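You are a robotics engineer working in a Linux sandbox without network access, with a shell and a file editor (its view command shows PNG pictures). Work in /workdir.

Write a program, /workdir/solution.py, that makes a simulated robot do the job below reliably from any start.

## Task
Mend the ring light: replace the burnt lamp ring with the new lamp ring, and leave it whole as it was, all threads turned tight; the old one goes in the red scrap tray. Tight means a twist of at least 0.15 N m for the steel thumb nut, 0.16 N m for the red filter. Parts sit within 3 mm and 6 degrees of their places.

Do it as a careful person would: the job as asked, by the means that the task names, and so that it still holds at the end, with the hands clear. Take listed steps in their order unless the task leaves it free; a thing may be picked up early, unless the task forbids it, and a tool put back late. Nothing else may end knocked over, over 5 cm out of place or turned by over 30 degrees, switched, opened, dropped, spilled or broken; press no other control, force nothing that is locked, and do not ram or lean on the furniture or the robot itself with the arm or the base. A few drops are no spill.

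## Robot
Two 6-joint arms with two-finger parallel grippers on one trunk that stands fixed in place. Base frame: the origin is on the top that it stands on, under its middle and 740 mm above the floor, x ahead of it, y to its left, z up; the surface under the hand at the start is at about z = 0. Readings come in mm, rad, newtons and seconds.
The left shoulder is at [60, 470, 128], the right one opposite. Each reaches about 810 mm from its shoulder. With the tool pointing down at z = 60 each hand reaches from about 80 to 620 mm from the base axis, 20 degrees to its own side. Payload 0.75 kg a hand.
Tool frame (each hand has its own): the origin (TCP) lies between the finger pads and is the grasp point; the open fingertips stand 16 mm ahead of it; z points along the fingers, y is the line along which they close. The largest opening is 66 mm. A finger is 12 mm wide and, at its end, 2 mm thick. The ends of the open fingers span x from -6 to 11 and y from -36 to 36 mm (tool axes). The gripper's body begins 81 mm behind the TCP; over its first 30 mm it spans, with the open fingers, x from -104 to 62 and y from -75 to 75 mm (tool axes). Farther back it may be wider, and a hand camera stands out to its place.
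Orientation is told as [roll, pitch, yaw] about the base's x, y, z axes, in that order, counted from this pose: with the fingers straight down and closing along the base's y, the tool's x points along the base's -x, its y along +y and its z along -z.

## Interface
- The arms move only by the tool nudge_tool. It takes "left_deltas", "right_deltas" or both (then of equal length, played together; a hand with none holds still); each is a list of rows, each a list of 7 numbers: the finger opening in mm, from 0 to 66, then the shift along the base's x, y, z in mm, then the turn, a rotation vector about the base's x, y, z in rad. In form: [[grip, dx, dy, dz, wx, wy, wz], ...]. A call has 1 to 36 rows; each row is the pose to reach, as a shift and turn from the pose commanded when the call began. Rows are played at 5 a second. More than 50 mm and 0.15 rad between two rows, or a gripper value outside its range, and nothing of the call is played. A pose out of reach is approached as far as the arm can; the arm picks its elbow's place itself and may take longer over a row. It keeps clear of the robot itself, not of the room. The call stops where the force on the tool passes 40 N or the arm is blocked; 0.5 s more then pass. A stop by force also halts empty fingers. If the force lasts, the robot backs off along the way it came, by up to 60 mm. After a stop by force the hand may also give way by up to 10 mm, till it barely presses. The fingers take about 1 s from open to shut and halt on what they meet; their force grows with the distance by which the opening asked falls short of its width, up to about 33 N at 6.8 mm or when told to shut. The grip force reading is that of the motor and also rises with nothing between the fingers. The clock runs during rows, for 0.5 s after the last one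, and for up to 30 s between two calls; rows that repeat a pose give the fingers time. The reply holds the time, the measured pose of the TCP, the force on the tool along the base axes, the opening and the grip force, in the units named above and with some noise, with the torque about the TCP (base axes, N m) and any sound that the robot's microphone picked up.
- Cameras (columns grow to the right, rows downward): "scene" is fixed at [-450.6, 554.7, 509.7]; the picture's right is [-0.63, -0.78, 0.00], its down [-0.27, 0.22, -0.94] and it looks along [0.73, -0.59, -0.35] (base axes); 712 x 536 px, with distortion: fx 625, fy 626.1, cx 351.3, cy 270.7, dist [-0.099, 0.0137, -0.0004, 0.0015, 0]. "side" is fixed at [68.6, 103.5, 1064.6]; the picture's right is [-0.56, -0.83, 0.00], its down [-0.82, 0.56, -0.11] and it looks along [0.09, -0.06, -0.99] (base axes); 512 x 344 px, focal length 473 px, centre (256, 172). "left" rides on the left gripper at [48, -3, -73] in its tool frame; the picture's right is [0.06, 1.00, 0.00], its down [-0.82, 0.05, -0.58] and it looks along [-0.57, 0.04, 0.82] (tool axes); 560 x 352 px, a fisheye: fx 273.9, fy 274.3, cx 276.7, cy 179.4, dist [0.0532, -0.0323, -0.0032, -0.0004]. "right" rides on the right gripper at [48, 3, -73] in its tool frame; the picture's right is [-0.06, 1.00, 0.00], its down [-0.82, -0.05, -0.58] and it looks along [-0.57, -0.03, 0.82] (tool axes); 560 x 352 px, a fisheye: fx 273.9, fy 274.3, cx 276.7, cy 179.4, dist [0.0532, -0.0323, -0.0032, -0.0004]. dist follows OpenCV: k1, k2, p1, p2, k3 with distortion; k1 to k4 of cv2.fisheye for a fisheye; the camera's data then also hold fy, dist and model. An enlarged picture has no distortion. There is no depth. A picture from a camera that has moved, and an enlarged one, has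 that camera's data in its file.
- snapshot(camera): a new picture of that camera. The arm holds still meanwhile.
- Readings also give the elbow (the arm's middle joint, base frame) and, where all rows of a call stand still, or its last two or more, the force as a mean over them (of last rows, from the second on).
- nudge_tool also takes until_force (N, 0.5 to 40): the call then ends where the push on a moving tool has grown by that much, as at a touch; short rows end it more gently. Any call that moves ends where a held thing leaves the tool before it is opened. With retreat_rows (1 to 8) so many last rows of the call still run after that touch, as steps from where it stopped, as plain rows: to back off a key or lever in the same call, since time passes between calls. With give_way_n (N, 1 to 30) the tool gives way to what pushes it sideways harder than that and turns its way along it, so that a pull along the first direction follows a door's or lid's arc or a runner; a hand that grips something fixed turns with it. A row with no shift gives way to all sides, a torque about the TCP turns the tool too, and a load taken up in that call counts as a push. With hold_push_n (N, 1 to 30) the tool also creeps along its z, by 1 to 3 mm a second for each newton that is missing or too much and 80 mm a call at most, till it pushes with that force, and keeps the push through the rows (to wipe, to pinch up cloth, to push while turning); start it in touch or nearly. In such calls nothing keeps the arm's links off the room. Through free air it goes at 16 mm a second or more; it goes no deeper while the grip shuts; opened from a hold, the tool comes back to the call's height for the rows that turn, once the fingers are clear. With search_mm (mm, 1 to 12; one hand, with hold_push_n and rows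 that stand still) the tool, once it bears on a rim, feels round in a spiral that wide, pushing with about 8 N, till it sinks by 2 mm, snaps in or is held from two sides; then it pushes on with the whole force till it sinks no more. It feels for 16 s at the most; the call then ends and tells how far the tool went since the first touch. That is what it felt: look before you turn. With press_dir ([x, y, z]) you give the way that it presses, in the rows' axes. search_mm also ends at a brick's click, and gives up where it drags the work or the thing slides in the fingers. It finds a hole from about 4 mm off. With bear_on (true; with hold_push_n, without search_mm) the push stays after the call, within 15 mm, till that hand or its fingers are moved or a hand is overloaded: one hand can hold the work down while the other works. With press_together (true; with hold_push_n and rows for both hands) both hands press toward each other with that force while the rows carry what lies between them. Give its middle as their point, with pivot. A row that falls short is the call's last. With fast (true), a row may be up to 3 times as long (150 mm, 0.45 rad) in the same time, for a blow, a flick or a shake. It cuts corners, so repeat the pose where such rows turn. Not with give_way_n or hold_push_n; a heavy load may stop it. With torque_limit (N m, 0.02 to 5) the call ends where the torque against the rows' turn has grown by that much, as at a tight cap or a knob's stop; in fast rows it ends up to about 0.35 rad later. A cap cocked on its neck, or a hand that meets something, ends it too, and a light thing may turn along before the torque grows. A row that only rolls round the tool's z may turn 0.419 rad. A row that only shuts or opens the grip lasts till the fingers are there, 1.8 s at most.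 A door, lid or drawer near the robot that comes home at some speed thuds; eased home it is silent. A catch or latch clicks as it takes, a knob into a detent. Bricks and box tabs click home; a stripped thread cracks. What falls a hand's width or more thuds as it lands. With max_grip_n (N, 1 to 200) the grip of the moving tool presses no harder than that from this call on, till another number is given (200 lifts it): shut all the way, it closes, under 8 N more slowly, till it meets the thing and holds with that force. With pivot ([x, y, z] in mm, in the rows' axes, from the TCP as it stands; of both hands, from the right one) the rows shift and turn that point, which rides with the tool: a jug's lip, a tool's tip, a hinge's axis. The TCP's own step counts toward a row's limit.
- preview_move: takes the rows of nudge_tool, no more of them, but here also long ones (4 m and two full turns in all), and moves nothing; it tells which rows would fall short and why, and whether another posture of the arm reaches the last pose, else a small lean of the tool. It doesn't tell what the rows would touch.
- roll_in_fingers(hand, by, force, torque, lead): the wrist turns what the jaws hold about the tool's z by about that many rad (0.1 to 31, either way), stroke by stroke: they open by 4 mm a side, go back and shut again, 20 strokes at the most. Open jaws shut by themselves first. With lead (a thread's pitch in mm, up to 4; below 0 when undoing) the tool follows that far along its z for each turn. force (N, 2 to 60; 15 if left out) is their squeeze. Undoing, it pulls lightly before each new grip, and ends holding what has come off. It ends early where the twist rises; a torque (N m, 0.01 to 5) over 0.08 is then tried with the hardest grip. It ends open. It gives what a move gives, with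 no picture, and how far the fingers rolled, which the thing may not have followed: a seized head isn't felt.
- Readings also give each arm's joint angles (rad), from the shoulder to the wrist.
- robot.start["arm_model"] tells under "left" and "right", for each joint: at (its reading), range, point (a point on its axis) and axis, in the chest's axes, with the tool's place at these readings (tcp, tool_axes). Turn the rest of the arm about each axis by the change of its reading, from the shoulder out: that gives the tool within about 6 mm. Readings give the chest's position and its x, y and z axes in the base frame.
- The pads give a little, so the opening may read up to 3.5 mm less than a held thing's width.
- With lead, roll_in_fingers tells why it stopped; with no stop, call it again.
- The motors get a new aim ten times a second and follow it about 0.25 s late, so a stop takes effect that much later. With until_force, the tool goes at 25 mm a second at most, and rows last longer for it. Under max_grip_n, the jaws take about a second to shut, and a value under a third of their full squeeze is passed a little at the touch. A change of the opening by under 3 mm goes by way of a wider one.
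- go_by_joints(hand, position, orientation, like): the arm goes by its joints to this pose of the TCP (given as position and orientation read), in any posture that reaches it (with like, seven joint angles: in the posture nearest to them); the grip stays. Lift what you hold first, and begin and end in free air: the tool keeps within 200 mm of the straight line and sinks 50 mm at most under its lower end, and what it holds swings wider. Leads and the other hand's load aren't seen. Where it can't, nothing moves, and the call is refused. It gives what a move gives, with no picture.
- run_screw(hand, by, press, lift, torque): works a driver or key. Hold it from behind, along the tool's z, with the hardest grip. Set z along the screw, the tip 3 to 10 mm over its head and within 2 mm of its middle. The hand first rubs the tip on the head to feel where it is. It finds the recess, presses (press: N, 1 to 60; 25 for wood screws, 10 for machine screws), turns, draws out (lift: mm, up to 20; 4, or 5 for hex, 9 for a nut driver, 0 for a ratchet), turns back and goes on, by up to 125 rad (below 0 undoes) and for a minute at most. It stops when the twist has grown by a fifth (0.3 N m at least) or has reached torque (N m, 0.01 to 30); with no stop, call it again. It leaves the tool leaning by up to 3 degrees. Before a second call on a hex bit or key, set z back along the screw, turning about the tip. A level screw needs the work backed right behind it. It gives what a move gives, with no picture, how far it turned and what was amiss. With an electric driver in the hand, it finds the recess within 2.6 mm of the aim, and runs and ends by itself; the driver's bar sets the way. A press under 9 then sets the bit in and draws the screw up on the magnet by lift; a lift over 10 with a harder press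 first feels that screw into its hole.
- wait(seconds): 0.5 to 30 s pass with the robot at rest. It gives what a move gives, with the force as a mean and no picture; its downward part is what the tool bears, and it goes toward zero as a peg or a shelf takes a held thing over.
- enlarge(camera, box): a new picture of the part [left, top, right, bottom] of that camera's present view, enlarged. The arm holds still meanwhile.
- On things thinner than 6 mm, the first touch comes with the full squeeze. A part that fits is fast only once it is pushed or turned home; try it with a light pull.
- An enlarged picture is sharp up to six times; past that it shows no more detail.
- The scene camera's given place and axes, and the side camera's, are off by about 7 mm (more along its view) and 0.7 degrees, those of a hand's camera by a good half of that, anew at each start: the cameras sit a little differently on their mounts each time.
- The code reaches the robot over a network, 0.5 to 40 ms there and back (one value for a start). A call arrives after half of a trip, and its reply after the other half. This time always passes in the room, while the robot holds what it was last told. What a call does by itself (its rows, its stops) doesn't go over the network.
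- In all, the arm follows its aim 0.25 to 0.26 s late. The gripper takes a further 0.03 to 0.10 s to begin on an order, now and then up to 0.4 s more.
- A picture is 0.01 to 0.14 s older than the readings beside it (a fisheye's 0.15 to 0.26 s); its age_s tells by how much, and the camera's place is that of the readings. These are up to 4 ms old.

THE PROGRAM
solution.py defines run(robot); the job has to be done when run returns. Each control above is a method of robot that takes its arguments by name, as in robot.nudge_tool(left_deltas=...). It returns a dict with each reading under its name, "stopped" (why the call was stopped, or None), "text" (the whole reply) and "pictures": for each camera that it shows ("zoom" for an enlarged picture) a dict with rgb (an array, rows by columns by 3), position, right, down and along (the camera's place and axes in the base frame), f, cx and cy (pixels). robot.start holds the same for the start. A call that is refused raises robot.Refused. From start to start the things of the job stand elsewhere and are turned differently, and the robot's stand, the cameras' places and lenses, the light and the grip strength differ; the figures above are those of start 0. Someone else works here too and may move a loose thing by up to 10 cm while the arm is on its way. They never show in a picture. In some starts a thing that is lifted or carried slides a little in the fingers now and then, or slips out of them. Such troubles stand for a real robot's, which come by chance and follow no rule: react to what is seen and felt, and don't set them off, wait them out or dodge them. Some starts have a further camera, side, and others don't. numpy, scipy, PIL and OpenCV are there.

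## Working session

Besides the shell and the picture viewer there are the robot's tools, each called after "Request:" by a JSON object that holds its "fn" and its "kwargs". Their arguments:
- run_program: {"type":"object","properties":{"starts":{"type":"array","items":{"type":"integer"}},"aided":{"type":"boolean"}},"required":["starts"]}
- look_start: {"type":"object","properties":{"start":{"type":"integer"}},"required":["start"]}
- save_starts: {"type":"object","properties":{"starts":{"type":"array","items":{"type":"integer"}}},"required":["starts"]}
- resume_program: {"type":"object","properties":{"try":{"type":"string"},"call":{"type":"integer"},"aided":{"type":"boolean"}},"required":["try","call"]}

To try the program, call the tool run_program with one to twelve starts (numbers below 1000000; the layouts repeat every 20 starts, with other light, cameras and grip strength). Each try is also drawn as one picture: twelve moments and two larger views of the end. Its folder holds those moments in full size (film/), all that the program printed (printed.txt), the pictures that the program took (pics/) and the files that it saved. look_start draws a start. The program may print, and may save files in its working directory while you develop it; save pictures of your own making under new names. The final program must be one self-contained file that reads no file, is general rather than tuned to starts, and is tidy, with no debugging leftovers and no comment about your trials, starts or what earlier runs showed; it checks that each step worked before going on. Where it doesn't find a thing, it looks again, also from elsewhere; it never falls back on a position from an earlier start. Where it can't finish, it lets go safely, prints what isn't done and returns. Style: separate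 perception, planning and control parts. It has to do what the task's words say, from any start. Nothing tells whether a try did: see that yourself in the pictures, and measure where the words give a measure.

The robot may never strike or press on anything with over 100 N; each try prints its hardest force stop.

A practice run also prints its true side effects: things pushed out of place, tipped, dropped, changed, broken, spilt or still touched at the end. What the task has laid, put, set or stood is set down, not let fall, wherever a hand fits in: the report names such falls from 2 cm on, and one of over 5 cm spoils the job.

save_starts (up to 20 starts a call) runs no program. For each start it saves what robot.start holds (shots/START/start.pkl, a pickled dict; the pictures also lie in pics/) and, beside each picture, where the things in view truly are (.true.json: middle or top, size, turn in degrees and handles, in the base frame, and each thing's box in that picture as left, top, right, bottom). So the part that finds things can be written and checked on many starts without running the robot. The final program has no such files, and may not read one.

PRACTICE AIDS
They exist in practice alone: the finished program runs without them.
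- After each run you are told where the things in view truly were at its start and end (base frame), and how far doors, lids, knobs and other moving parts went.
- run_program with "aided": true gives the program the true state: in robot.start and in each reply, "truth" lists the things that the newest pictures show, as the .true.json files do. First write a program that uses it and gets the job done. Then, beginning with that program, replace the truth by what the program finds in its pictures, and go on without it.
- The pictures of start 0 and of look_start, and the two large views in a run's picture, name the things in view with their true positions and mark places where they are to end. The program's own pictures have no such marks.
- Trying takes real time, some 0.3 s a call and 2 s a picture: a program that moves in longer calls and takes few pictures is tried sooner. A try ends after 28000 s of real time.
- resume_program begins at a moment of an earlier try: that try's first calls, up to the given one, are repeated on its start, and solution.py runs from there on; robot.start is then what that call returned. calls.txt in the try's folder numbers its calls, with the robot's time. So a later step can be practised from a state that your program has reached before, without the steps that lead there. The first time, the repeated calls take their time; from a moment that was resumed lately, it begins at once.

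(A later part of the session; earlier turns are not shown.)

View /workdir/v/a.png

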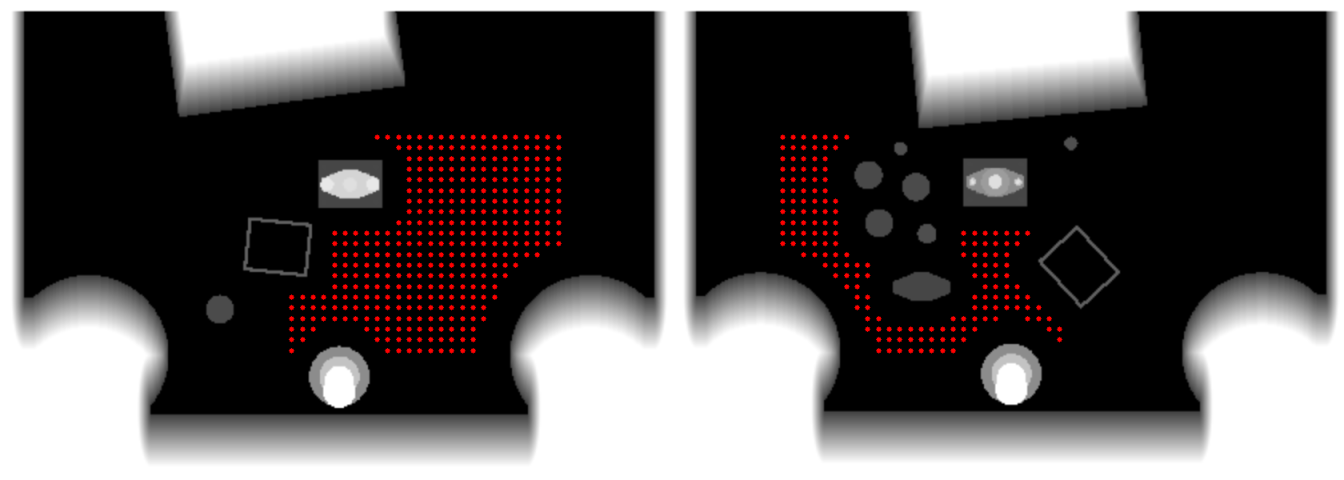

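```bash
cd /workdir; wc -l src/*.py; cat src/a_geometry.py; cat mk.sh
```

```text
  166 src/a_geometry.py
  150 src/b_shapes.py
  158 src/bb_parts.py
  218 src/c_vision.py
  267 src/d_find.py
  206 src/dd_plan.py
  270 src/e_hand.py
  643 src/f_job.py
 2078 total
"""Mend the ring light: take it apart, swap the lamp ring, and put it together again.

Lengths are in mm, angles in rad, poses are 4 x 4 matrices. The file has five parts: geometry,
the shapes of things, perception, planning, and control (one hand, then the job itself).
"""
import math
from contextlib import suppress
from dataclasses import dataclass, replace
from functools import lru_cache

import cv2
import numpy as np
from scipy import ndimage
from scipy.optimize import least_squares
from scipy.spatial import ConvexHull
from scipy.spatial.transform import Rotation

# ======================================================================================
# Geometry
# ======================================================================================

DOWN = np.diag([-1.0, 1.0, -1.0])
UP = np.array([0.0, 0.0, 1.0])


class Trouble(Exception):
    """A step could not be done."""


def turn(vector):
    return cv2.Rodrigues(np.array(vector, float))[0]


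def turn_vector(R):
    return Rotation.from_matrix(R).as_rotvec()


def pose(R=None, p=(0, 0, 0)):
    T = np.eye(4)
    T[:3, 3] = p
    if R is not None:
        T[:3, :3] = R
    return T


def shift(x, y, z):
    return pose(None, (x, y, z))


def standing(p, yaw=0.0):
    """The pose of a thing that stands upright at p."""
    return pose(turn([0, 0, yaw]), p)


def pointing_down(p, yaw):
    """The pose of a tool at p with its fingers straight down."""
    return pose(turn([0, 0, yaw]) @ DOWN, p)


def at_height(T, z):
    return shift(0, 0, z - T[2, 3]) @ T


def inv(T):
    return pose(T[:3, :3].T, -T[:3, :3].T @ T[:3, 3])


def apply(T, points):
    return np.asarray(points, float) @ T[:3, :3].T + T[:3, 3]


def twist(x, pivot=(0, 0, 0)):
    """The pose that turns by x[:3] about a pivot and shifts by x[3:]."""
    R = turn(x[:3])
    return pose(R, pivot - R @ pivot + x[3:])


def gap(A, B, pivot=(0, 0, 0)):
    """The x for which B = A @ twist(x, pivot)."""
    E = inv(A) @ B
    return np.r_[turn_vector(E[:3, :3]), apply(E, pivot) - pivot]


def apart(A, B):
    """The distance between two poses, seen from above."""
    return np.linalg.norm((A - B)[:2, 3])


def spread(degrees, mm):
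    """Standard deviations for the six parts of a twist."""
    return np.r_[np.radians(degrees) * np.ones(3), mm * np.ones(3)]


def wrap(angle, period=2 * math.pi):
    return (angle + period / 2) % period - period / 2


def yaw_of(T):
    """The turn about the vertical of an upright thing or of a tool that points down."""
    return math.atan2(-T[0, 1], T[1, 1])


def tilt_of(T):
    """The angle between the vertical and the z axis, whether that points up or down."""
    return math.acos(min(abs(T[2, 2]), 1))


def orthonormal(columns):
    u, _, vt = np.linalg.svd(np.array(columns, float).T)
    return u @ vt


def heading(angle):
    return np.array([math.cos(angle), math.sin(angle), 0.0])


class Kinematics:
    """One arm's six joints, as the robot describes them."""

    JOINTS = [0, 1, 3, 4, 5, 6]

    def __init__(self, start, side):
        model = start["arm_model"][side]
        chest = pose(orthonormal(start["chest axes"]), start["chest position"])
        self.rest = np.array(model["at"])[self.JOINTS]
        self.limits = np.array(model["range"])[self.JOINTS]
        self.points = apply(chest, np.array(model["point"])[self.JOINTS])
        axes = np.array(model["axis"])[self.JOINTS] @ chest[:3, :3].T
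        self.axes = axes / np.linalg.norm(axes, axis=1, keepdims=True)
        self.tool = chest @ pose(orthonormal(model["tool_axes"]), model["tcp"])
        self.shoulder, elbow, wrist = self.points[[1, 2, 4]]
        self.span = np.linalg.norm(elbow - self.shoulder) + np.linalg.norm(wrist - elbow)
        self.hand_length = np.linalg.norm(self.tool[:3, 3] - wrist)
        self.clockwise = np.eye(6)[5] * np.sign(self.axes[5] @ self.tool[:3, 2])

    def chain(self, q):
        """The tool's pose, and each joint's axis and a point on it."""
        T, axes, points = np.eye(4), [], []
        for axis, point, angle in zip(self.axes, self.points, q - self.rest):
            axes.append(T[:3, :3] @ axis)
            points.append(apply(T, point))
            R = turn(axis * angle)
            T = T @ pose(R, point - R @ point)
        return T @ self.tool, np.array(axes), np.array(points)

    def forward(self, q):
        return self.chain(q)[0]

    def lever(self, q):
        """How far the wrist stands out from the shoulder, seen from above."""
        return np.linalg.norm((self.chain(q)[2][4] - self.shoulder)[:2])

    def inverse(self, T, q):
        """The joint angles near q that bring the tool to T, or as near to it as the arm gets."""
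        q = np.array(q, float)
        for _ in range(25):
            F, axes, points = self.chain(q)
            J = np.r_[axes.T * 200, np.cross(axes, F[:3, 3] - points).T]
            error = np.r_[turn_vector(T[:3, :3] @ F[:3, :3].T) * 200, T[:3, 3] - F[:3, 3]]
            step = np.linalg.solve(J.T @ J + 4 * np.eye(6), J.T @ error)
            q += step * min(1, 0.3 / max(abs(step).max(), 1e-9))
            if abs(step).max() < 2e-5:
                break
        return q


cd /workdir; if [ -n "$1" ]; then cat src/*.py dev/dbg.py dev/$1.py > solution.py; else cat src/*.py > solution.py; fi; python3 -m py_compile solution.py
```

```bash
cd /workdir; cat src/e_hand.py
```

```text
# ======================================================================================
# Control: one hand
# ======================================================================================

class Hand:
    """Moves one hand to true poses, allowing for its joints' sag, friction and play.

    The robot takes rows as steps from the pose that it was last told, so that pose is kept
    here as the aim. It lies off the reading by the sag, and ahead of it by the stiction.
    """

    STICTION = np.radians([0.18, 0.2, 0.46, 0.19, 0.22, 0.11])  # a joint trails its aim by this
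    PLAY = np.radians([0.1, 0.05, 0.05, 0.14, 0.06, 0.07])      # a link trails its motor by this
    SLIGHT = np.radians([0.02, 0.05, 0.05, 0.06, 0.06, 0.1])    # not worth a move
    LOADING = np.radians([0, 0.0014, 0, 0, 0, 0])   # more stiction for each mm of the arm's lever
    CLOSE_UP = [137, 0, 417, 280]

    def __init__(self, robot, side):
        self.robot, self.side = robot, side
        self.arm = Kinematics(robot.start, side)
        self.motors, self.slack, self.sag = None, np.zeros(6), np.zeros(6)
        self.opening, self.load, self.grip, self.table = WIDEST, None, None, None
        self.read(robot.start)
        self.lens = View(robot.start["pictures"][side])
        mount = inv(self.reading) @ self.lens.camera
        self.calibration, self.aim = Calibration(self.arm, mount), self.reading

    def call(self, control, **arguments):
        try:
            return getattr(self.robot, control)(**arguments)
        except self.robot.Refused as refusal:
            raise Trouble(f"the robot refused: {refusal}") from None

    def read(self, reply):
        """Takes in the readings of a reply."""
        def get(name):
            return np.array(reply[f"{self.side}_{name}"], float)

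        R = Rotation.from_euler("xyz", get("orientation")).as_matrix() @ DOWN
        self.reading = pose(R, get("position"))
        motors = self.arm.inverse(self.reading, get("joint angles")[Kinematics.JOINTS])
        if self.motors is not None:
            self.slack = np.clip(self.slack - (motors - self.motors), -self.PLAY, self.PLAY)
        self.motors, self.stopped = motors, reply.get("stopped")
        self.width, self.force, self.moment = float(get("width")), get("contact_force"), get("moment")

    @property
    def joints(self):
        return self.motors + self.slack

    @property
    def tool(self):
        return self.calibration.tool(self.joints)

    @property
    def position(self):
        return self.tool[:3, 3]

    @property
    def camera(self):
        return self.tool @ self.calibration.mount

    @property
    def shoulder(self):
        return self.arm.shoulder + self.calibration.x[12:]

    def spare_reach(self, p):
        """How much farther the arm could stretch with the tool pointing down at p."""
        return self.arm.span - np.linalg.norm(p + UP * self.arm.hand_length - self.shoulder, axis=-1)

    def stretch(self, T):
        """The way from the shoulder to the wrist, with the tool at T."""
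        return apply(T, (0, 0, -self.arm.hand_length)) - self.shoulder

    def attains(self, T):
        """Whether a pose is within reach, not too near the shoulder, and off the joints' stops."""
        if self.ceiling(T) < T[2, 3] or np.linalg.norm(self.stretch(T)[:2]) < 150:
            return False
        q, (low, high) = self.joints_for(T), self.arm.limits.T
        return q[4] > 0.3 and abs(q[5]) < 2.8 and ((low + 0.03 < q) & (q < high - 0.03)).all()

    def ceiling(self, T):
        """The greatest height that the tool reaches straight above T."""
        x, y, z = self.stretch(T)
        return T[2, 3] - z + math.sqrt(max((self.arm.span - 4) ** 2 - x * x - y * y, 0))

    def drawn_in(self, T, spare=4):
        """The pose at the height of T that is nearest to it and within reach."""
        x, y, z = self.stretch(T)
        excess = max(0, 1 - math.sqrt((self.arm.span - spare) ** 2 - z * z) / math.hypot(x, y))
        return shift(-x * excess, -y * excess, 0) @ T

    def holds(self, part):
        return self.opening == 0 and abs(self.width - part.width) < 4

    def holds_well(self):
        """Whether the load still sits deep and straight between the fingers."""
        x = gap(self.load.grasp(), self.grip, UP * self.load.hold)
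        bite = self.load.height - self.load.hold + x[5]
        return not self.load.askew and bite > 2.5 and np.linalg.norm(x[:2]) < 0.15 and abs(x[4]) < 7

    def last_joint(self, p, yaws):
        """The last joint's angle with the tool pointing down at p, for each yaw."""
        return wrap(self.joints_for(pointing_down(p, 0))[5] - self.arm.clockwise[5] * np.asarray(yaws))

    def box_about(self, p):
        """The part of the camera's view that shows about 120 mm round a place."""
        Q, size = apply(inv(self.camera), [p]), np.array(self.lens.rgb.shape[1::-1])
        half = int(np.clip(60 * self.lens.focal[0] / np.linalg.norm(Q), 47, 150))
        corner = np.clip(self.lens.project(Q)[0] - half, 0, size - 2 * half).astype(int)
        return np.r_[corner, corner + 2 * half].tolist()

    def picture(self, close=True, about=None):
        """A picture from the hand's camera: enlarged about the fingertips or a place, or its whole view."""
        if close:
            box = self.CLOSE_UP if about is None else self.box_about(about)
            view = View(self.call("enlarge", camera=self.side, box=box)["pictures"]["zoom"])
        else:
            view = View(self.call("snapshot", camera=self.side)["pictures"][self.side])
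        if self.table is None and not close:
            self.table = table_colour(view)
        view.camera, view.table, view.joints = self.camera, self.table, self.joints
        view.fingers = [planes @ self.calibration.mount for planes in finger_hulls(self.width)]
        view.blockers = list(view.fingers)
        if self.load:
            view.blockers += self.load.screens(inv(self.calibration.mount) @ self.grip)
        return view

    def fix_aim(self):
        """Makes the aim known, by sending the hand to where it is."""
        aim = self.reading
        angles = Rotation.from_matrix(aim[:3, :3] @ DOWN).as_euler("xyz")
        self.read(self.call("go_by_joints", hand=self.side, position=aim[:3, 3].tolist(),
                            orientation=angles.tolist()))
        self.aim = aim

    def stiction(self, q):
        return self.STICTION + self.LOADING * self.arm.lever(q)

    def aim_for(self, q):
        """The aim that holds the motors at q. The shoulder sags the more, the more it is loaded."""
        return self.arm.forward(q + self.sag - 2 * self.LOADING * (self.arm.lever(q) - 200))

    def play(self, steps):
        """Leads the aim through (motor angles, opening) steps, in as many calls as they need."""
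        goals = [(self.aim_for(q), opening) for q, opening in steps]
        while goals:
            rows, T = [], self.aim
            while goals and len(rows) < 36:
                x, opening = gap(T, goals[0][0]), goals[0][1]
                only_rolls = np.linalg.norm(x[:2]) < 0.001 and np.linalg.norm(x[3:]) < 0.5
                swing = np.linalg.norm(x[:3]) / (0.41 if only_rolls else 0.145)
                count = math.ceil(max(1, swing, np.linalg.norm(x[3:]) / 48))
                T = T @ twist(x / count) if count > 1 else goals.pop(0)[0]
                rows.append(np.r_[opening, (T - self.aim)[:3, 3], turn_vector((T @ inv(self.aim))[:3, :3])])
            reply = self.call("nudge_tool", **{f"{self.side}_deltas": np.array(rows).tolist()})
            self.read(reply)
            self.aim, self.opening = T, opening
            if "out of reach" in reply["text"]:
                self.aim = self.aim_for(self.motors)
            if self.stopped:
                self.aim = self.reading
                raise Trouble(self.stopped)

    def drive(self, path, learn=True):
        """Leads the links through closely spaced joint angles, and leaves the joints relaxed."""
        steps, links, ways = [], self.joints, np.zeros(6)
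        for following in path:
            moving = abs(following - links) * math.sqrt(len(path)) > self.SLIGHT
            ways = np.where(moving, np.sign(following - links), ways)
            links = following
            motors = np.where(ways != 0, links + ways * self.PLAY, self.motors)
            steps.append((motors + ways * self.stiction(motors), self.opening))
        self.play(steps + [steps[-1], (motors, self.opening)])
        if learn:
            self.sag += 0.4 * np.clip(motors - self.motors, -0.02, 0.02)

    def joints_for(self, goal):
        """The joint angles at a true pose, with the last joint within half a turn of its middle."""
        near = self.joints - self.arm.clockwise * wrap(yaw_of(goal) - yaw_of(self.tool))
        q = self.calibration.joints(goal, near)
        return np.r_[q[:5], wrap(q[5])]

    def move(self, *goals, pace=30.0, learn=True):
        """Straight moves through true poses, at most pace mm a row."""
        start, first, path = self.tool, self.joints, []
        for goal in goals:
            last, way = self.joints_for(goal), goal[:3, 3] - start[:3, 3]
            if np.linalg.norm(way) < 1 and abs(last - first).max() < 0.02 and goal is not goals[-1]:
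                continue
            spin = wrap(yaw_of(goal) - yaw_of(start))
            lean = turn_vector((turn(UP * spin) @ start[:3, :3]).T @ goal[:3, :3])
            count = math.ceil(max(1, np.linalg.norm(way) / pace, abs(last - first).max() / 0.12))
            q = first
            for t in np.arange(1, count + 1) / count:
                R = turn(UP * spin * t) @ start[:3, :3] @ turn(lean * t)
                q = self.calibration.joints(pose(R, start[:3, 3] + way * t), q)
                path.append(np.r_[q[:5], first[5] + (last[5] - first[5]) * t])
            start, first = goal, last
        self.drive(path, learn)

    def joint_step(self, way, spin=(0, 0, 0), free=(0, 1, 3, 4, 5)):
        """The change of the free joints that shifts the fingertips, and turns them as far as it can."""
        T, axes, points = self.arm.chain(self.joints + self.calibration.x[:6])
        J = np.r_[axes.T * 30, np.cross(axes, apply(T, (0, 0, TIP)) - points).T]
        change = np.zeros(6)
        change[list(free)] = np.linalg.lstsq(J[:, free], np.r_[np.multiply(spin, 30), way], rcond=None)[0]
        return change

    def miss(self, goal):
        """The shift of the fingertips and the turn that are missing to a true pose."""
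        tool = self.tool
        return apply(goal, (0, 0, TIP)) - apply(tool, (0, 0, TIP)), turn_vector(goal[:3, :3] @ tool[:3, :3].T)

    def settle(self, goal, within=0.6, pace=30.0, tries=5):
        """Moves to a true pose. The last bit is left to the joints that stick the least."""
        for _ in range(tries):
            way, spin = self.miss(goal)
            high = abs(way[2]) > within + 1
            if np.linalg.norm(way[:2]) < within and not high and np.linalg.norm(spin) < 0.012 * (within + 1):
                return True
            if np.linalg.norm(way) > 4 or np.linalg.norm(spin) > 0.012 * (within + 1):
                self.move(goal, pace=pace)
            else:
                self.drive([self.joints + self.joint_step(way * [1, 1, high], spin)])
        return False

    def touch_down(self, goal):
        """Lowers the load, the last bit step by step, until it bears. False if that is above the goal."""
        self.move(shift(0, 0, 5) @ goal, pace=5, learn=False)
        for height in range(3, -12, -2):
            if self.force[2] > 4.5 or self.miss(goal)[0][2] > 1.5:
                break
            self.move(shift(0, 0, height) @ goal, learn=False)
        return self.miss(goal)[0][2] > (-12 if self.load.askew else -5.5)

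    def jaws(self, opening):
        self.play([(self.motors, min(opening, WIDEST))] * 2)

    def strain(self, push):
        """The motor angles that press down (above 0) or pull up by so many mm past the stiction."""
        change = self.joint_step((0, 0, -push), free=range(6))
        ways = np.sign(change) * (abs(change) > self.SLIGHT)
        return self.motors + change + ways * self.stiction(self.motors)

    def roll(self, angle, opening, push=0.0, last_push=0.0):
        """Sets the jaws, then turns the hand clockwise about its own axis while it presses or pulls."""
        count = math.ceil(abs(angle) / 0.4)
        during, after = self.strain(push), self.strain(last_push)
        steps = [(self.motors, self.opening), (self.motors, opening)] if opening != self.opening else []
        steps += [(during, opening)] * (push != 0 and opening != self.opening)
        steps += [(during + self.arm.clockwise * angle * (i + 1) / count, opening) for i in range(count)]
        self.play(steps + [(after + self.arm.clockwise * angle, opening)] * 2)

    def pulls_free(self, height):
        """Goes on pulling at what is gripped. True if it follows, well above where the hand was."""
        for _ in range(4):
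            if self.force[2] < -10 or self.position[2] > height + 7:
                break
            self.play([(self.strain(-5), 0)] * 3)
        return self.position[2] > height + 7

    def rise(self, height):
        self.move(at_height(self.tool, height), pace=12, learn=False)

    def twist_felt(self):
        """The torque with which the work resists a clockwise turn."""
        return -float(self.moment @ self.reading[:3, 2])
```

```bash
cd /workdir; cat src/f_job.py | head -340
```

```text
# ======================================================================================
# Control: the job
# ======================================================================================

class Bench:
    """What is where: the light, the parts on it, and the things that lie loose."""

    def __init__(self):
        self.parts = list_parts()
        self.mounted = list(self.parts)
        self.new_ring = replace(self.parts[0], name="new lamp ring", colour="green")
        self.tray = Thing("scrap tray", "tray", "red", 100, 28)
        self.light, self.mast, self.table = None, np.eye(4), Table()

    def loose(self):
        return [thing for thing in (*self.parts, self.new_ring, self.tray) if thing.place is not None]

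    def seat(self, part):
        return self.light @ shift(*part.seat)

    def room(self, without=None):
        """The free space as it is now, or as it would be without one loose thing."""
        solids = [(solid, self.mast) for solid in MAST]
        solids += [(solid, self.light) for solid in light_solids(self.mounted)]
        absent = []
        for thing in self.loose():
            (absent if thing is without else solids).append((thing.solids()[0], thing.place))
        hollows = [(block(*TRAY_INSIDE, 0, self.tray.height), self.tray.place)] * (self.tray in self.loose())
        return Room(self.table.heights(solids, hollows, absent))

    def in_tray(self, p):
        return self.tray.place is not None and (abs(apply(inv(self.tray.place), p)[:2]) < TRAY_INSIDE).all()

    def level(self, p):
        """The height of what a thing that lies at p rests on."""
        on_plate = (abs(apply(inv(self.light), p)[:2]) < PLATE[:2]).all()
        return PLATE[2] if on_plate else TRAY_FLOOR * self.in_tray(p)

    def could_be(self, thing, p):
        """Whether a thing seen at p lies on the table near the light, and is not part of a known thing."""
        parts = [other for other in self.loose() if other is not thing and self.tray not in (thing, other)]
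        alone = all(apart(other.place, shift(*p)) > 0.4 * (thing.width + other.width) for other in parts)
        return alone and apart(self.light, shift(*p)) < 430 and self.table.lies_open(p, thing.width)


class Looking:
    """Moves the hands about, and keeps the bench and the hands' calibration up to date."""

    def __init__(self, robot):
        self.hands = [Hand(robot, "left"), Hand(robot, "right")]
        self.bench = Bench()

    def other(self, hand):
        return self.hands[hand is self.hands[0]]

    def nearest(self, p):
        return max(self.hands, key=lambda hand: hand.spare_reach(p))

    def rest(self, hand):
        goal = pointing_down((270, math.copysign(440, hand.shoulder[1]), 260), 0)
        if apart(goal, hand.tool) > 60:
            hand.move(*plan_route(hand, goal, self.bench.light))

    def travel(self, hand, goal, within=3.0):
        """Takes a hand over everything to a pose, with the other hand out of the way."""
        self.rest(self.other(hand))
        hand.move(*plan_route(hand, goal, self.bench.light))
        if not hand.settle(goal, within, tries=3) and np.linalg.norm(hand.miss(goal)[0]) > within + 8:
            hand.fix_aim()
            raise Trouble(f"the {hand.side} hand does not get to {goal[:3, 3].round()}")

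    def survey(self):
        """Finds the light, calibrates both hands on it, and finds the new ring and the tray."""
        bench = self.bench
        for hand in self.hands:
            hand.fix_aim()
        self.seek_light()
        sightings = {bench.tray: [], bench.new_ring: []}
        for hand in self.hands:
            self.calibrate(hand)
            for T in survey_poses(hand)[:3]:
                self.travel(hand, T, 15)
                view = self.overlook(hand)
                for thing, seen in sightings.items():
                    found = self.find(hand, view, thing)
                    seen += [] if found is None else [(found, apart(found, view.camera))]
        bench.mast = shift(*np.mean([hand.calibration.x[12:14] for hand in self.hands], axis=0), 0)
        for thing, seen in sightings.items():
            thing.place = most_agreed(seen)
        for thing in sightings:
            if thing.place is None:
                self.search(thing)

    def seek_light(self):
        """Looks over the table until the light is found. Where it is seen fixes the frame for all else."""
        for hand in self.hands:
            for T in survey_poses(hand):
                self.travel(hand, T, 15)
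                view = hand.picture(close=False)
                fit = find_light(view, self.bench.parts)
                if fit:
                    seen = view.camera @ fit.T
                    self.bench.light = standing(apply(seen, UP * 60) * [1, 1, 0], wrap(yaw_of(seen), math.pi))
                    hand.calibration.add_sighting(view.joints, fit, self.bench.light)
                    return
        raise Trouble("the ring light was not found")

    def calibrate(self, hand):
        """Shows a hand's camera its own fingers, and the light from three sides."""
        for k, T in enumerate(sighting_poses(hand, self.bench.light[:3, 3], (230, 195, 180))):
            self.travel(hand, T, 8)
            if k == 0:
                hand.picture(close=False)       # shows the camera the table's colour
                view = hand.picture()
                hand.calibration.add_fingers(fit_edges(
                    view, finger_edges(hand.width), inv(hand.calibration.mount), spread(0.4, 4), scales=FAR))
            self.sight_light(hand, spread(4, 12) if k == 0 else spread(1.5, 5), tries=24 if k == 0 else 6)

    def overlook(self, hand):
        """Takes a wide picture and charts the table in it."""
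        view = hand.picture(close=False)
        self.bench.table.update(view, self.bench.light)
        return view

    def find(self, hand, view, thing):
        """The place of a loose thing that a view shows, or None."""
        def wanted(p):
            return self.bench.could_be(thing, p) and self.nearest(p).spare_reach(p) > 0

        if thing is self.bench.tray:
            return find_tray(view, thing, wanted)
        if thing.kind == "nut" and thing.askew:
            return self.find_nut(hand, view, thing, wanted)
        found = find_loose(view, thing, 0.0, wanted)
        if found is not None and self.bench.in_tray(found[:3, 3]):
            return find_loose(view, thing, TRAY_FLOOR, wanted)
        return found

    def find_nut(self, hand, view, nut, wanted):
        """Looks closely for a nut that lies any way up: at its place, or at each small thing in view."""
        if nut.place is None:
            spots = [p for p in propose_lumps(view, nut.width / 2) if wanted(p)][:12]
            nut.belief = 0.0
        else:
            spots = [nut.place[:3, 3]]
        looks = [fit_ways(hand.picture(about=p + UP * NUT_MIDDLE), p) for p in spots]
        for evidence, places in sorted(looks, key=lambda look: -look[0].max()):
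            belief = 0.7 * nut.belief + evidence
            way = np.where(evidence > 33, belief, 0).argmax()
            if evidence[way] > 33 and wanted(places[way][:3, 3]):
                nut.belief, nut.tilt = belief, NUT_WAYS[way][0]
                return at_height(places[way], self.bench.level(places[way][:3, 3]))
        return None

    def sight_light(self, hand, sigma=spread(0.5, 3), tries=0):
        """Looks at the light, and corrects by it where the hand is and how it holds its load."""
        view = hand.picture()
        if hand.load:
            self.check_grip(hand, view)
        solids, expected = light_solids(self.bench.mounted), inv(view.camera) @ self.bench.light
        fit = fit_edges(view, solids, expected, sigma, view.blockers, pivot=Calibration.PIVOT)
        if tries or fit.score < 0.5:
            fit = search_edges(view, solids, expected, np.maximum(sigma, spread(1, 4)), view.blockers,
                               Calibration.PIVOT, tries or 8)
        if fit.score < 0.42:
            raise Trouble("the light does not look as it should")
        hand.calibration.add_sighting(view.joints, fit, self.bench.light)
        view.camera = hand.camera
        return view

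    def check_grip(self, hand, view):
        """Measures how the load sits in the fingers."""
        part, mount = hand.load, hand.calibration.mount
        if not hand.holds(part):
            raise Trouble(f"the {part.name} is not in the fingers")
        if part.askew:
            return
        fit = find_held(view, part, inv(mount) @ hand.grip)
        if fit is None:
            part.askew = True
            raise Trouble(f"the {part.name} sits askew in the fingers")
        hand.grip = mount @ fit.T
        view.blockers = view.fingers + part.screens(fit.T)

    def sight_part(self, hand, part, lifts):
        """Looks for a part on the light, near these lifts. Returns its lift, or None."""
        others = [other for other in self.bench.mounted if other is not part]
        view = self.sight_light(hand)
        return find_on_light(view, part, inv(view.camera) @ self.bench.light, others, lifts)

    def sight_loose(self, hand, part):
        """Looks for a loose part under the fingers, and elsewhere if it is not there."""
        found = self.find(hand, hand.picture(), part)
        if found is None:
            self.search(part)
        else:
            part.place = found
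        return found is not None

    def look_round(self, thing):
        """Looks from several sides at where a thing seems to lie. Its place is dropped if it does not."""
        place, thing.place = thing.place, None
        hand = self.nearest(place[:3, 3])
        poses = plan_looks(hand, self.bench.room(), self.bench.light, place[:3, 3], 200)
        thing.place, seen = place, 0
        for T in poses:
            with suppress(Trouble):
                self.travel(hand, T, 15)
                found = self.find(hand, self.overlook(hand), thing)
                if found is not None and apart(found, thing.place) < 25:
                    thing.place, seen = found, seen + 1
        if seen <= (len(poses) // 2 if thing.kind == "nut" else 0):
            thing.place = None

    def search(self, thing):
        """Looks for a thing: round where it was last known, then over the whole table."""
        thing.lost_at = last = thing.lost_at if thing.place is None else thing.place[:3, 3]
        thing.place, thing.askew = None, True
        first = self.hands[0] if last is None else self.nearest(last)
        close = [] if last is None else plan_looks(first, self.bench.room(), self.bench.light, last, 250)
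        poses = [(first, T) for T in close]
        poses += [(hand, T) for hand in (first, self.other(first)) for T in survey_poses(hand)]
        for hand, T in poses:
            with suppress(Trouble):
                self.travel(hand, T, 15)
                thing.place = self.find(hand, self.overlook(hand), thing)
            if thing.place is not None:
                self.look_round(thing)
            if thing.place is not None:
                return
        raise Trouble(f"the {thing.name} was not found")


class Job(Looking):
    """Takes the light apart and puts it together again."""

    SNUG = 0.13         # N m: a thread has met its seat
    TIGHT = 0.2         # N m: what the threads need, and the wrist's own friction

    def hand_at_light(self, part):
        return self.nearest(self.bench.seat(part)[:3, 3])

    def cross_yaw(self, hand):
        """The yaw at which the fingers close across the light, clear of its posts."""
        yaws = yaw_of(self.bench.light) + np.array([-1, 1]) * math.pi / 2
        return yaws[abs(hand.last_joint(self.bench.light[:3, 3] + UP * 140, yaws)).argmin()]

    def stroke(self, hand, part):
        """The yaw at which a clockwise stroke on a threaded part begins, and the stroke's length."""
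        if part.kind == "filter":
            return self.cross_yaw(hand) + 0.8, 1.6
        middle = hand.last_joint(self.bench.seat(part)[:3, 3] + UP * 25, 0.0) * hand.arm.clockwise[5]
        return middle + 2.65, 5.3

    def on_seat(self, part, yaw, lift):
        """The pose of a part on or above its seat, turned for a tool with this yaw."""
        return standing(self.bench.seat(part)[:3, 3] + UP * lift, yaw + math.pi / 2)

    # ---- loose parts

    def grip(self, hand, part, grip):
        hand.jaws(0)
        if not hand.holds(part):
            hand.jaws(part.width + GAP)
            raise Trouble(f"the fingers missed the {part.name}")
        hand.load, hand.grip = part, grip

    def let_go(self, hand, opening):
        hand.jaws(opening)
        hand.load = None

    def pick_up(self, hand, part):
        """Looks at a loose part and lifts it. Returns the grasp, or None if it lies elsewhere."""
        liked = self.cross_yaw(hand)
        for height, within, stray in ((HOVER, 4, 20), (TIP + part.height + 9, 1.5, 5)):
            grasp = plan_grasp(hand, self.bench.room(part), part, part.place, liked)
            if grasp is None:
                return None
            self.travel(hand, at_height(grasp.tool, height), within)
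            if height == HOVER:
                hand.jaws(part.width + GAP)
            axis = part.axis
            if not self.sight_loose(hand, part) or apart(part.place, grasp.place) > stray:
                return None
            if axis @ part.axis < 0.9:
                return None
            liked = yaw_of(grasp.tool)
        skew = 0.0 if part.round else wrap(yaw_of(part.place) - yaw_of(grasp.place), math.pi)
        grasp.place = standing(part.place[:3, 3], yaw_of(grasp.place) + skew)
        hand.settle(grasp.tool, 1.2, pace=6, tries=3)
        self.grip(hand, part, grasp.grip)
        part.place, part.askew, part.belief = None, part.tilt > 0, 0.0
        if part.tilt:
            hand.grip = part.tip_up(hand.grip)
        hand.rise(hand.position[2] + 35)
        self.check_grip(hand, hand.picture())
        return grasp

    def fetch(self, hand, part):
        """Gets a loose part well into a hand.

        If only the other hand gets at it, or only a leaning one, it is first moved to a better place.
        """
        for _ in range(10):
            holder = next((h for h in self.hands if h.load is part), None)
            if holder is hand and hand.holds_well():
                return
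            if holder:
                self.park(holder, {holder if part.tilt else hand, holder})
            if part.place is None:
                self.search(part)
            room = self.bench.room(part)
            able = [h for h in (hand, self.other(hand)) if plan_grasp(h, room, part, part.place, 0)]
            if not able:
                self.look_round(part)
                raise Trouble(f"no hand can get at the {part.name}")
            grasp = self.pick_up(able[0], part)
            if grasp and not part.tilt and tilt_of(grasp.grip) < 0.15 and not able[0].holds_well():
                self.lower_to(able[0], grasp.place)
        raise Trouble(f"the {part.name} could not be picked up")

    def lower_to(self, hand, place):
        """Lowers the load until it stands at a place. False if it meets something on the way."""
        part = hand.load
        self.check_grip(hand, hand.picture())
        goal = place @ inv(hand.grip)
        hand.move(shift(0, 0, 20) @ goal, pace=15)
        if not hand.touch_down(goal):
            hand.rise(HOVER)
            return False
        stands = hand.tool @ hand.grip
        part.place = standing(np.r_[stands[:2, 3], place[2, 3]], yaw_of(stands))
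        self.let_go(hand, part.width + 11)
        hand.rise(HOVER)
        self.sight_loose(hand, part)
        return True

    def park(self, hand, users):
        """Sets the load down on a free place where the users can take it up again."""
        part, liked, taken = hand.load, self.cross_yaw(hand), []
```

```bash
cd /workdir; cat src/f_job.py | tail -n +341
```

```text
        others = [h for h in self.hands if h not in users]
        for _ in range(5):
            place = plan_parking(users, others, self.bench.room(), part, self.bench.light, liked, taken)
            taken.append(place[:3, 3])
            grasp = plan_grasp(hand, self.bench.room(), part, place, liked, [hand.grip])
            look = hand.drawn_in(at_height(grasp.tool @ shift(-48, 0, 0), TRAVEL))
            self.travel(hand, in_front(look, self.bench.light), 12)
            self.overlook(hand)
            room = self.bench.room()
            grasp = plan_grasp(hand, room, part, place, yaw_of(grasp.tool), [hand.grip])
            if grasp and room.distance(place[:3, 3]) > part.width / 2 + 8:
                self.travel(hand, at_height(grasp.tool, HOVER), 4)
                if self.lower_to(hand, grasp.place):
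                    return
        raise Trouble(f"the {part.name} could not be set down")

    def scrap(self, part):
        """Sets a part down in the tray."""
        tray = self.bench.tray
        for _ in range(6):
            if part.place is not None and self.bench.in_tray(part.place[:3, 3]):
                return
            if tray.place is None:
                self.empty_hands(self.hands)
                self.search(tray)
            above = tray.place[:3, 3] + UP * 90
            hand = next((h for h in self.hands if h.load and h.spare_reach(above) > 8), None)
            if hand is None:
                self.empty_hands(self.hands)
                hand = self.nearest(above)
                self.fetch(hand, part)
            before = tray.place
            grasp = plan_grasp(hand, self.bench.room(), part, before @ shift(0, 0, TRAY_FLOOR),
                               self.cross_yaw(hand), [hand.grip])
            if grasp:
                self.travel(hand, shift(0, 0, 75) @ grasp.tool, 4)
            found = self.find(hand, hand.picture(close=False), tray) if grasp else None
            if found is None:
                self.empty_hands(self.hands)
                self.search(tray)
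                continue
            tray.place = found
            if apart(found, before) + 50 * abs(wrap(yaw_of(found) - yaw_of(before), math.pi)) < 7:
                self.lower_to(hand, standing(found[:3, 3] + UP * TRAY_FLOOR, yaw_of(grasp.place)))
        raise Trouble(f"the {part.name} could not be set into the tray")

    def empty_hands(self, users=None):
        for hand in self.hands:
            if hand.load:
                self.park(hand, users or [hand])

    # ---- the light

    def round_part(self, part, yaw, spinning=False):
        """The tool's pose round a part on the light, with the fingertips well above the next part."""
        lift = max(part.lift, 2.0) if part.threaded else part.lift + 1.4
        return self.on_seat(part, yaw, lift) @ inv(part.grasp(spinning))

    def surround(self, hand, part, yaw, spinning=False):
        """Centres the open fingers round a part that sits on the light."""
        goal = self.round_part(part, yaw, spinning)
        if np.linalg.norm(hand.miss(goal)[0][:2]) < 8:
            hand.settle(goal, 0.9, pace=5, tries=6)
        way = hand.miss(goal)[0]
        if np.linalg.norm(way) > 5 or way[2] > (4 if part.threaded else 2):
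            raise Trouble(f"the fingers do not get round the {part.name}")

    def approach(self, hand, part, yaw):
        """Brings the open fingers down round a part that sits on the light."""
        goal = self.round_part(part, yaw)
        self.travel(hand, shift(0, 0, max(part.height + 12, 160 - goal[2, 3])) @ goal, 2)
        hand.jaws(part.width + GAP)
        self.sight_light(hand)
        hand.settle(shift(0, 0, part.height - part.hold + 3) @ goal, 0.9, pace=12, tries=3)
        self.sight_light(hand)
        self.surround(hand, part, yaw)

    def off_pads(self, hand, part):
        """How far the axis of a part on the light lies from the middle of the finger pads."""
        return apart(hand.tool @ part.grasp(), self.bench.seat(part))

    def spin(self, hand, part, angle, **pushes):
        """Grips a threaded part and turns it clockwise. Returns the twist that is felt at the end."""
        part.lift = np.clip(part.lift - LEAD * angle, 0, part.thread)
        hand.roll(angle, 0, **pushes)
        if not hand.holds(part) or self.off_pads(hand, part) > 8:
            raise Trouble(f"the fingers are off the {part.name}")
        return hand.twist_felt()

    def wind_back(self, hand, part, angle):
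        """Opens the fingers and turns them round a threaded part, clear of the clamp and the barrel."""
        hand.jaws(part.width + GAP)
        if apart(hand.tool, self.bench.seat(part)) > 3:
            self.surround(hand, part, yaw_of(hand.tool), spinning=True)
        hand.roll(angle, hand.opening, push=min(0, hand.position[2] - TIP - BARREL_TOP - 1))

    def unscrew(self, hand, part):
        """Loosens a part and turns it off its thread. Near the thread's end it goes by short steps."""
        first, sweep = self.stroke(hand, part)
        self.approach(hand, part, first - sweep)
        loose = False
        for _ in range(18):
            turned, stroke = 0.0, sweep if loose else 0.7
            while turned < stroke - 0.25:
                angle = min(max((part.thread - part.lift) / LEAD + 0.6, 0.8), stroke - turned)
                height, turned = hand.position[2], turned + angle
                loose = self.spin(hand, part, -angle, last_push=-5) > -self.SNUG or loose
                if hand.pulls_free(height):
                    hand.load, hand.grip = part, part.grasp(spinning=True)
                    return
            self.wind_back(hand, part, turned)
            self.surround(hand, part, first - sweep, spinning=loose)
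        raise Trouble(f"the {part.name} does not come off")

    def take_off(self, part):
        """Takes the topmost part off the light, and keeps it in the hand."""
        hand = self.hand_at_light(part)
        if part.threaded:
            self.unscrew(hand, part)
        else:
            self.approach(hand, part, self.cross_yaw(hand))
            self.grip(hand, part, part.grasp())
        self.bench.mounted.remove(part)
        part.lift = part.thread
        clear = STUD_TOP + 8 - (hand.tool @ hand.grip)[2, 3]
        hand.move(shift(0, 0, clear) @ hand.tool, pace=6, learn=False)
        self.sight_light(hand)
        return hand

    def lead_in(self, hand, part, yaw):
        """Leads the held part over the barrel or the studs, by a few millimetres.

        If it bears on their ends again and again, it is tried a little to each side.
        """
        def goal(above, aside=(0, 0)):
            return shift(*aside, 0) @ self.on_seat(part, yaw, part.entry + above) @ inv(hand.grip)

        self.travel(hand, goal(11), 2)
        for aside in ((0, 0), (0, 0), *circle((0, 0), 1.3, 4)[0]):
            self.sight_light(hand)
            for _ in range(4):
                hand.settle(goal(3.5, aside), 0.6, pace=6, tries=4)
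                self.sight_light(hand)
                if np.linalg.norm(hand.miss(goal(3.5, aside))[0][:2]) < 0.9:
                    break
            hand.move(goal(-8, aside), pace=2.5, learn=False)
            self.sight_light(hand)
            held = hand.tool @ hand.grip
            if held[2, 3] < part.seat[2] + part.entry - 3.5 and tilt_of(held) < 0.12:
                return
            hand.rise(hand.position[2] + 16)
            if not hand.holds_well():
                break
        raise Trouble(f"the {part.name} does not go on")

    def set_on(self, hand, part, yaw):
        """Lowers the held part onto its seat, or onto the start of its thread, and lets go."""
        self.lead_in(hand, part, yaw)
        if not part.threaded and not hand.touch_down(self.on_seat(part, yaw, 0) @ inv(hand.grip)):
            raise Trouble(f"the {part.name} sticks")
        self.let_go(hand, part.width + GAP)
        part.lift = part.thread
        self.bench.mounted.append(part)

    def screw_down(self, hand, part):
        """Runs a part down its thread and tightens it. Near the seat it goes by short steps.

        False if it finds no seat, or gets tight too soon.
        """
        first, sweep = self.stroke(hand, part)
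        for _ in range(int((part.lift / LEAD + 12) / sweep) + 3):
            self.surround(hand, part, first, spinning=True)
            turned, snug = 0.0, False
            while turned < sweep - 0.25 and not snug:
                angle = min(max((part.lift - 0.25) / LEAD, 0.3), sweep - turned)
                twist = self.spin(hand, part, angle, push=1.5, last_push=1.5 * (part.lift > 1))
                turned, snug = turned + angle, twist > (self.SNUG if part.lift < 0.25 else self.TIGHT)
            self.wind_back(hand, part, -turned)
            if snug and self.tighten(hand, part, first):
                return part.lift < 0.5
        return False

    def tighten(self, hand, part, yaw):
        """Turns a part on in short bouts, as hard as the fingers can. False if it runs freely."""
        firm = 0
        for bout in range(6):
            self.surround(hand, part, yaw - 0.17 * bout)
            twists = []
            while len(twists) < 2 or len(twists) < 6 and self.off_pads(hand, part) < 4:
                twists.append(self.spin(hand, part, 0.1))
            hand.jaws(part.width + GAP)
            twist = np.mean(sorted(twists)[-2:])
            firm += twist > self.TIGHT
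            if firm == 2 or twist < 0.1:
                break
        return firm == 2

    # ---- the steps of the job

    def dismantle(self, part):
        if part in self.bench.mounted:
            self.take_off(part)
        self.empty_hands()

    def discard(self, part):
        if part in self.bench.mounted:
            self.take_off(part)
        self.scrap(part)

    def put_on(self, part):
        """Fits a part onto the light, and looks whether it sits home."""
        hand = self.hand_at_light(part)
        yaw = self.stroke(hand, part)[0] if part.threaded else self.cross_yaw(hand)
        if part in self.bench.mounted:
            self.approach(hand, part, yaw)
        else:
            self.fetch(hand, part)
            self.set_on(hand, part, yaw)
        fast = not part.threaded or self.screw_down(hand, part)
        hand.rise(hand.position[2] + 22)
        lift = self.sight_part(hand, part, [part.lift])
        if lift is None:
            part.lost_at = hand.position
            raise Trouble(f"the {part.name} is not seen on the light")
        part.lift = lift
        if not fast or lift > (1 + part.thread / 3 if part.threaded else 3.5):
            self.take_off(part)
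            raise Trouble(f"the {part.name} did not go home")
        part.lift = 0.0

    # ---- the whole job

    def clear_hands(self):
        """Lifts the hands straight up, with what they still hold."""
        for hand in self.hands:
            if hand.load and not hand.holds(hand.load):
                hand.load.lost_at, hand.load = hand.position, None
            if not hand.load and hand.opening == 0:
                hand.jaws(hand.width + GAP)
            if hand.position[2] < TRAVEL - 15:
                hand.rise(min(TRAVEL, hand.ceiling(hand.tool)))

    def locate(self, part):
        """Looks for a part that was lost sight of: on top of the light, and then on the table."""
        bench, hand = self.bench, self.hand_at_light(part)
        bench.mounted = [other for other in bench.mounted if other is not part]
        part.askew, part.tilt = False, 0.0
        above = at_height(pointing_down(bench.seat(part)[:3, 3], self.cross_yaw(hand)), TRAVEL)
        self.travel(hand, hand.drawn_in(above), 4)
        hand.jaws(WIDEST)
        lift = self.sight_part(hand, part, np.arange(0, part.entry + 3, 3.0))
        if lift is None:
            self.search(part)
            return
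        bench.mounted.append(part)
        if not part.threaded:
            part.lift = lift if lift > 3 else 0.0

    def attempt(self, step, *parts):
        """Does a step, and takes it up again from what is found if something goes amiss."""
        for tries in range(6):
            try:
                if tries:
                    self.clear_hands()
                    for part in parts:
                        if part.place is None and all(hand.load is not part for hand in self.hands):
                            self.locate(part)
                if tries == 3:
                    self.empty_hands()
                return step(*parts)
            except Exception as trouble:    # a fit that breaks down is a trouble like any other
                print(f"Amiss: {trouble}.")
        raise Trouble("this step failed again and again")

    def withdraw(self):
        """Sets down what is still held, and takes both hands away."""
        self.clear_hands()
        self.empty_hands()
        for hand in self.hands:
            self.rest(hand)

    def steps(self):
        burnt, *kept = self.bench.parts
        return ([("find the light, the new ring and the tray", self.survey)]
                + [(f"take off the {part.name}", self.dismantle, part) for part in reversed(kept)]
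                + [(f"put the {burnt.name} in the tray", self.discard, burnt)]
                + [(f"put on the {part.name}", self.put_on, part) for part in (self.bench.new_ring, *kept)])

    def mend(self):
        """Does the steps in their order, and returns those that are not done."""
        steps = self.steps()
        with suppress(Trouble):
            while steps:
                self.attempt(*steps[0][1:])
                steps.pop(0)
        with suppress(Trouble):
            self.attempt(self.withdraw)
        return [step[0] for step in steps]


def run(robot):
    left = Job(robot).mend()
    print(f"Not done: {'; '.join(left)}." if left else "The ring light is mended.")
```

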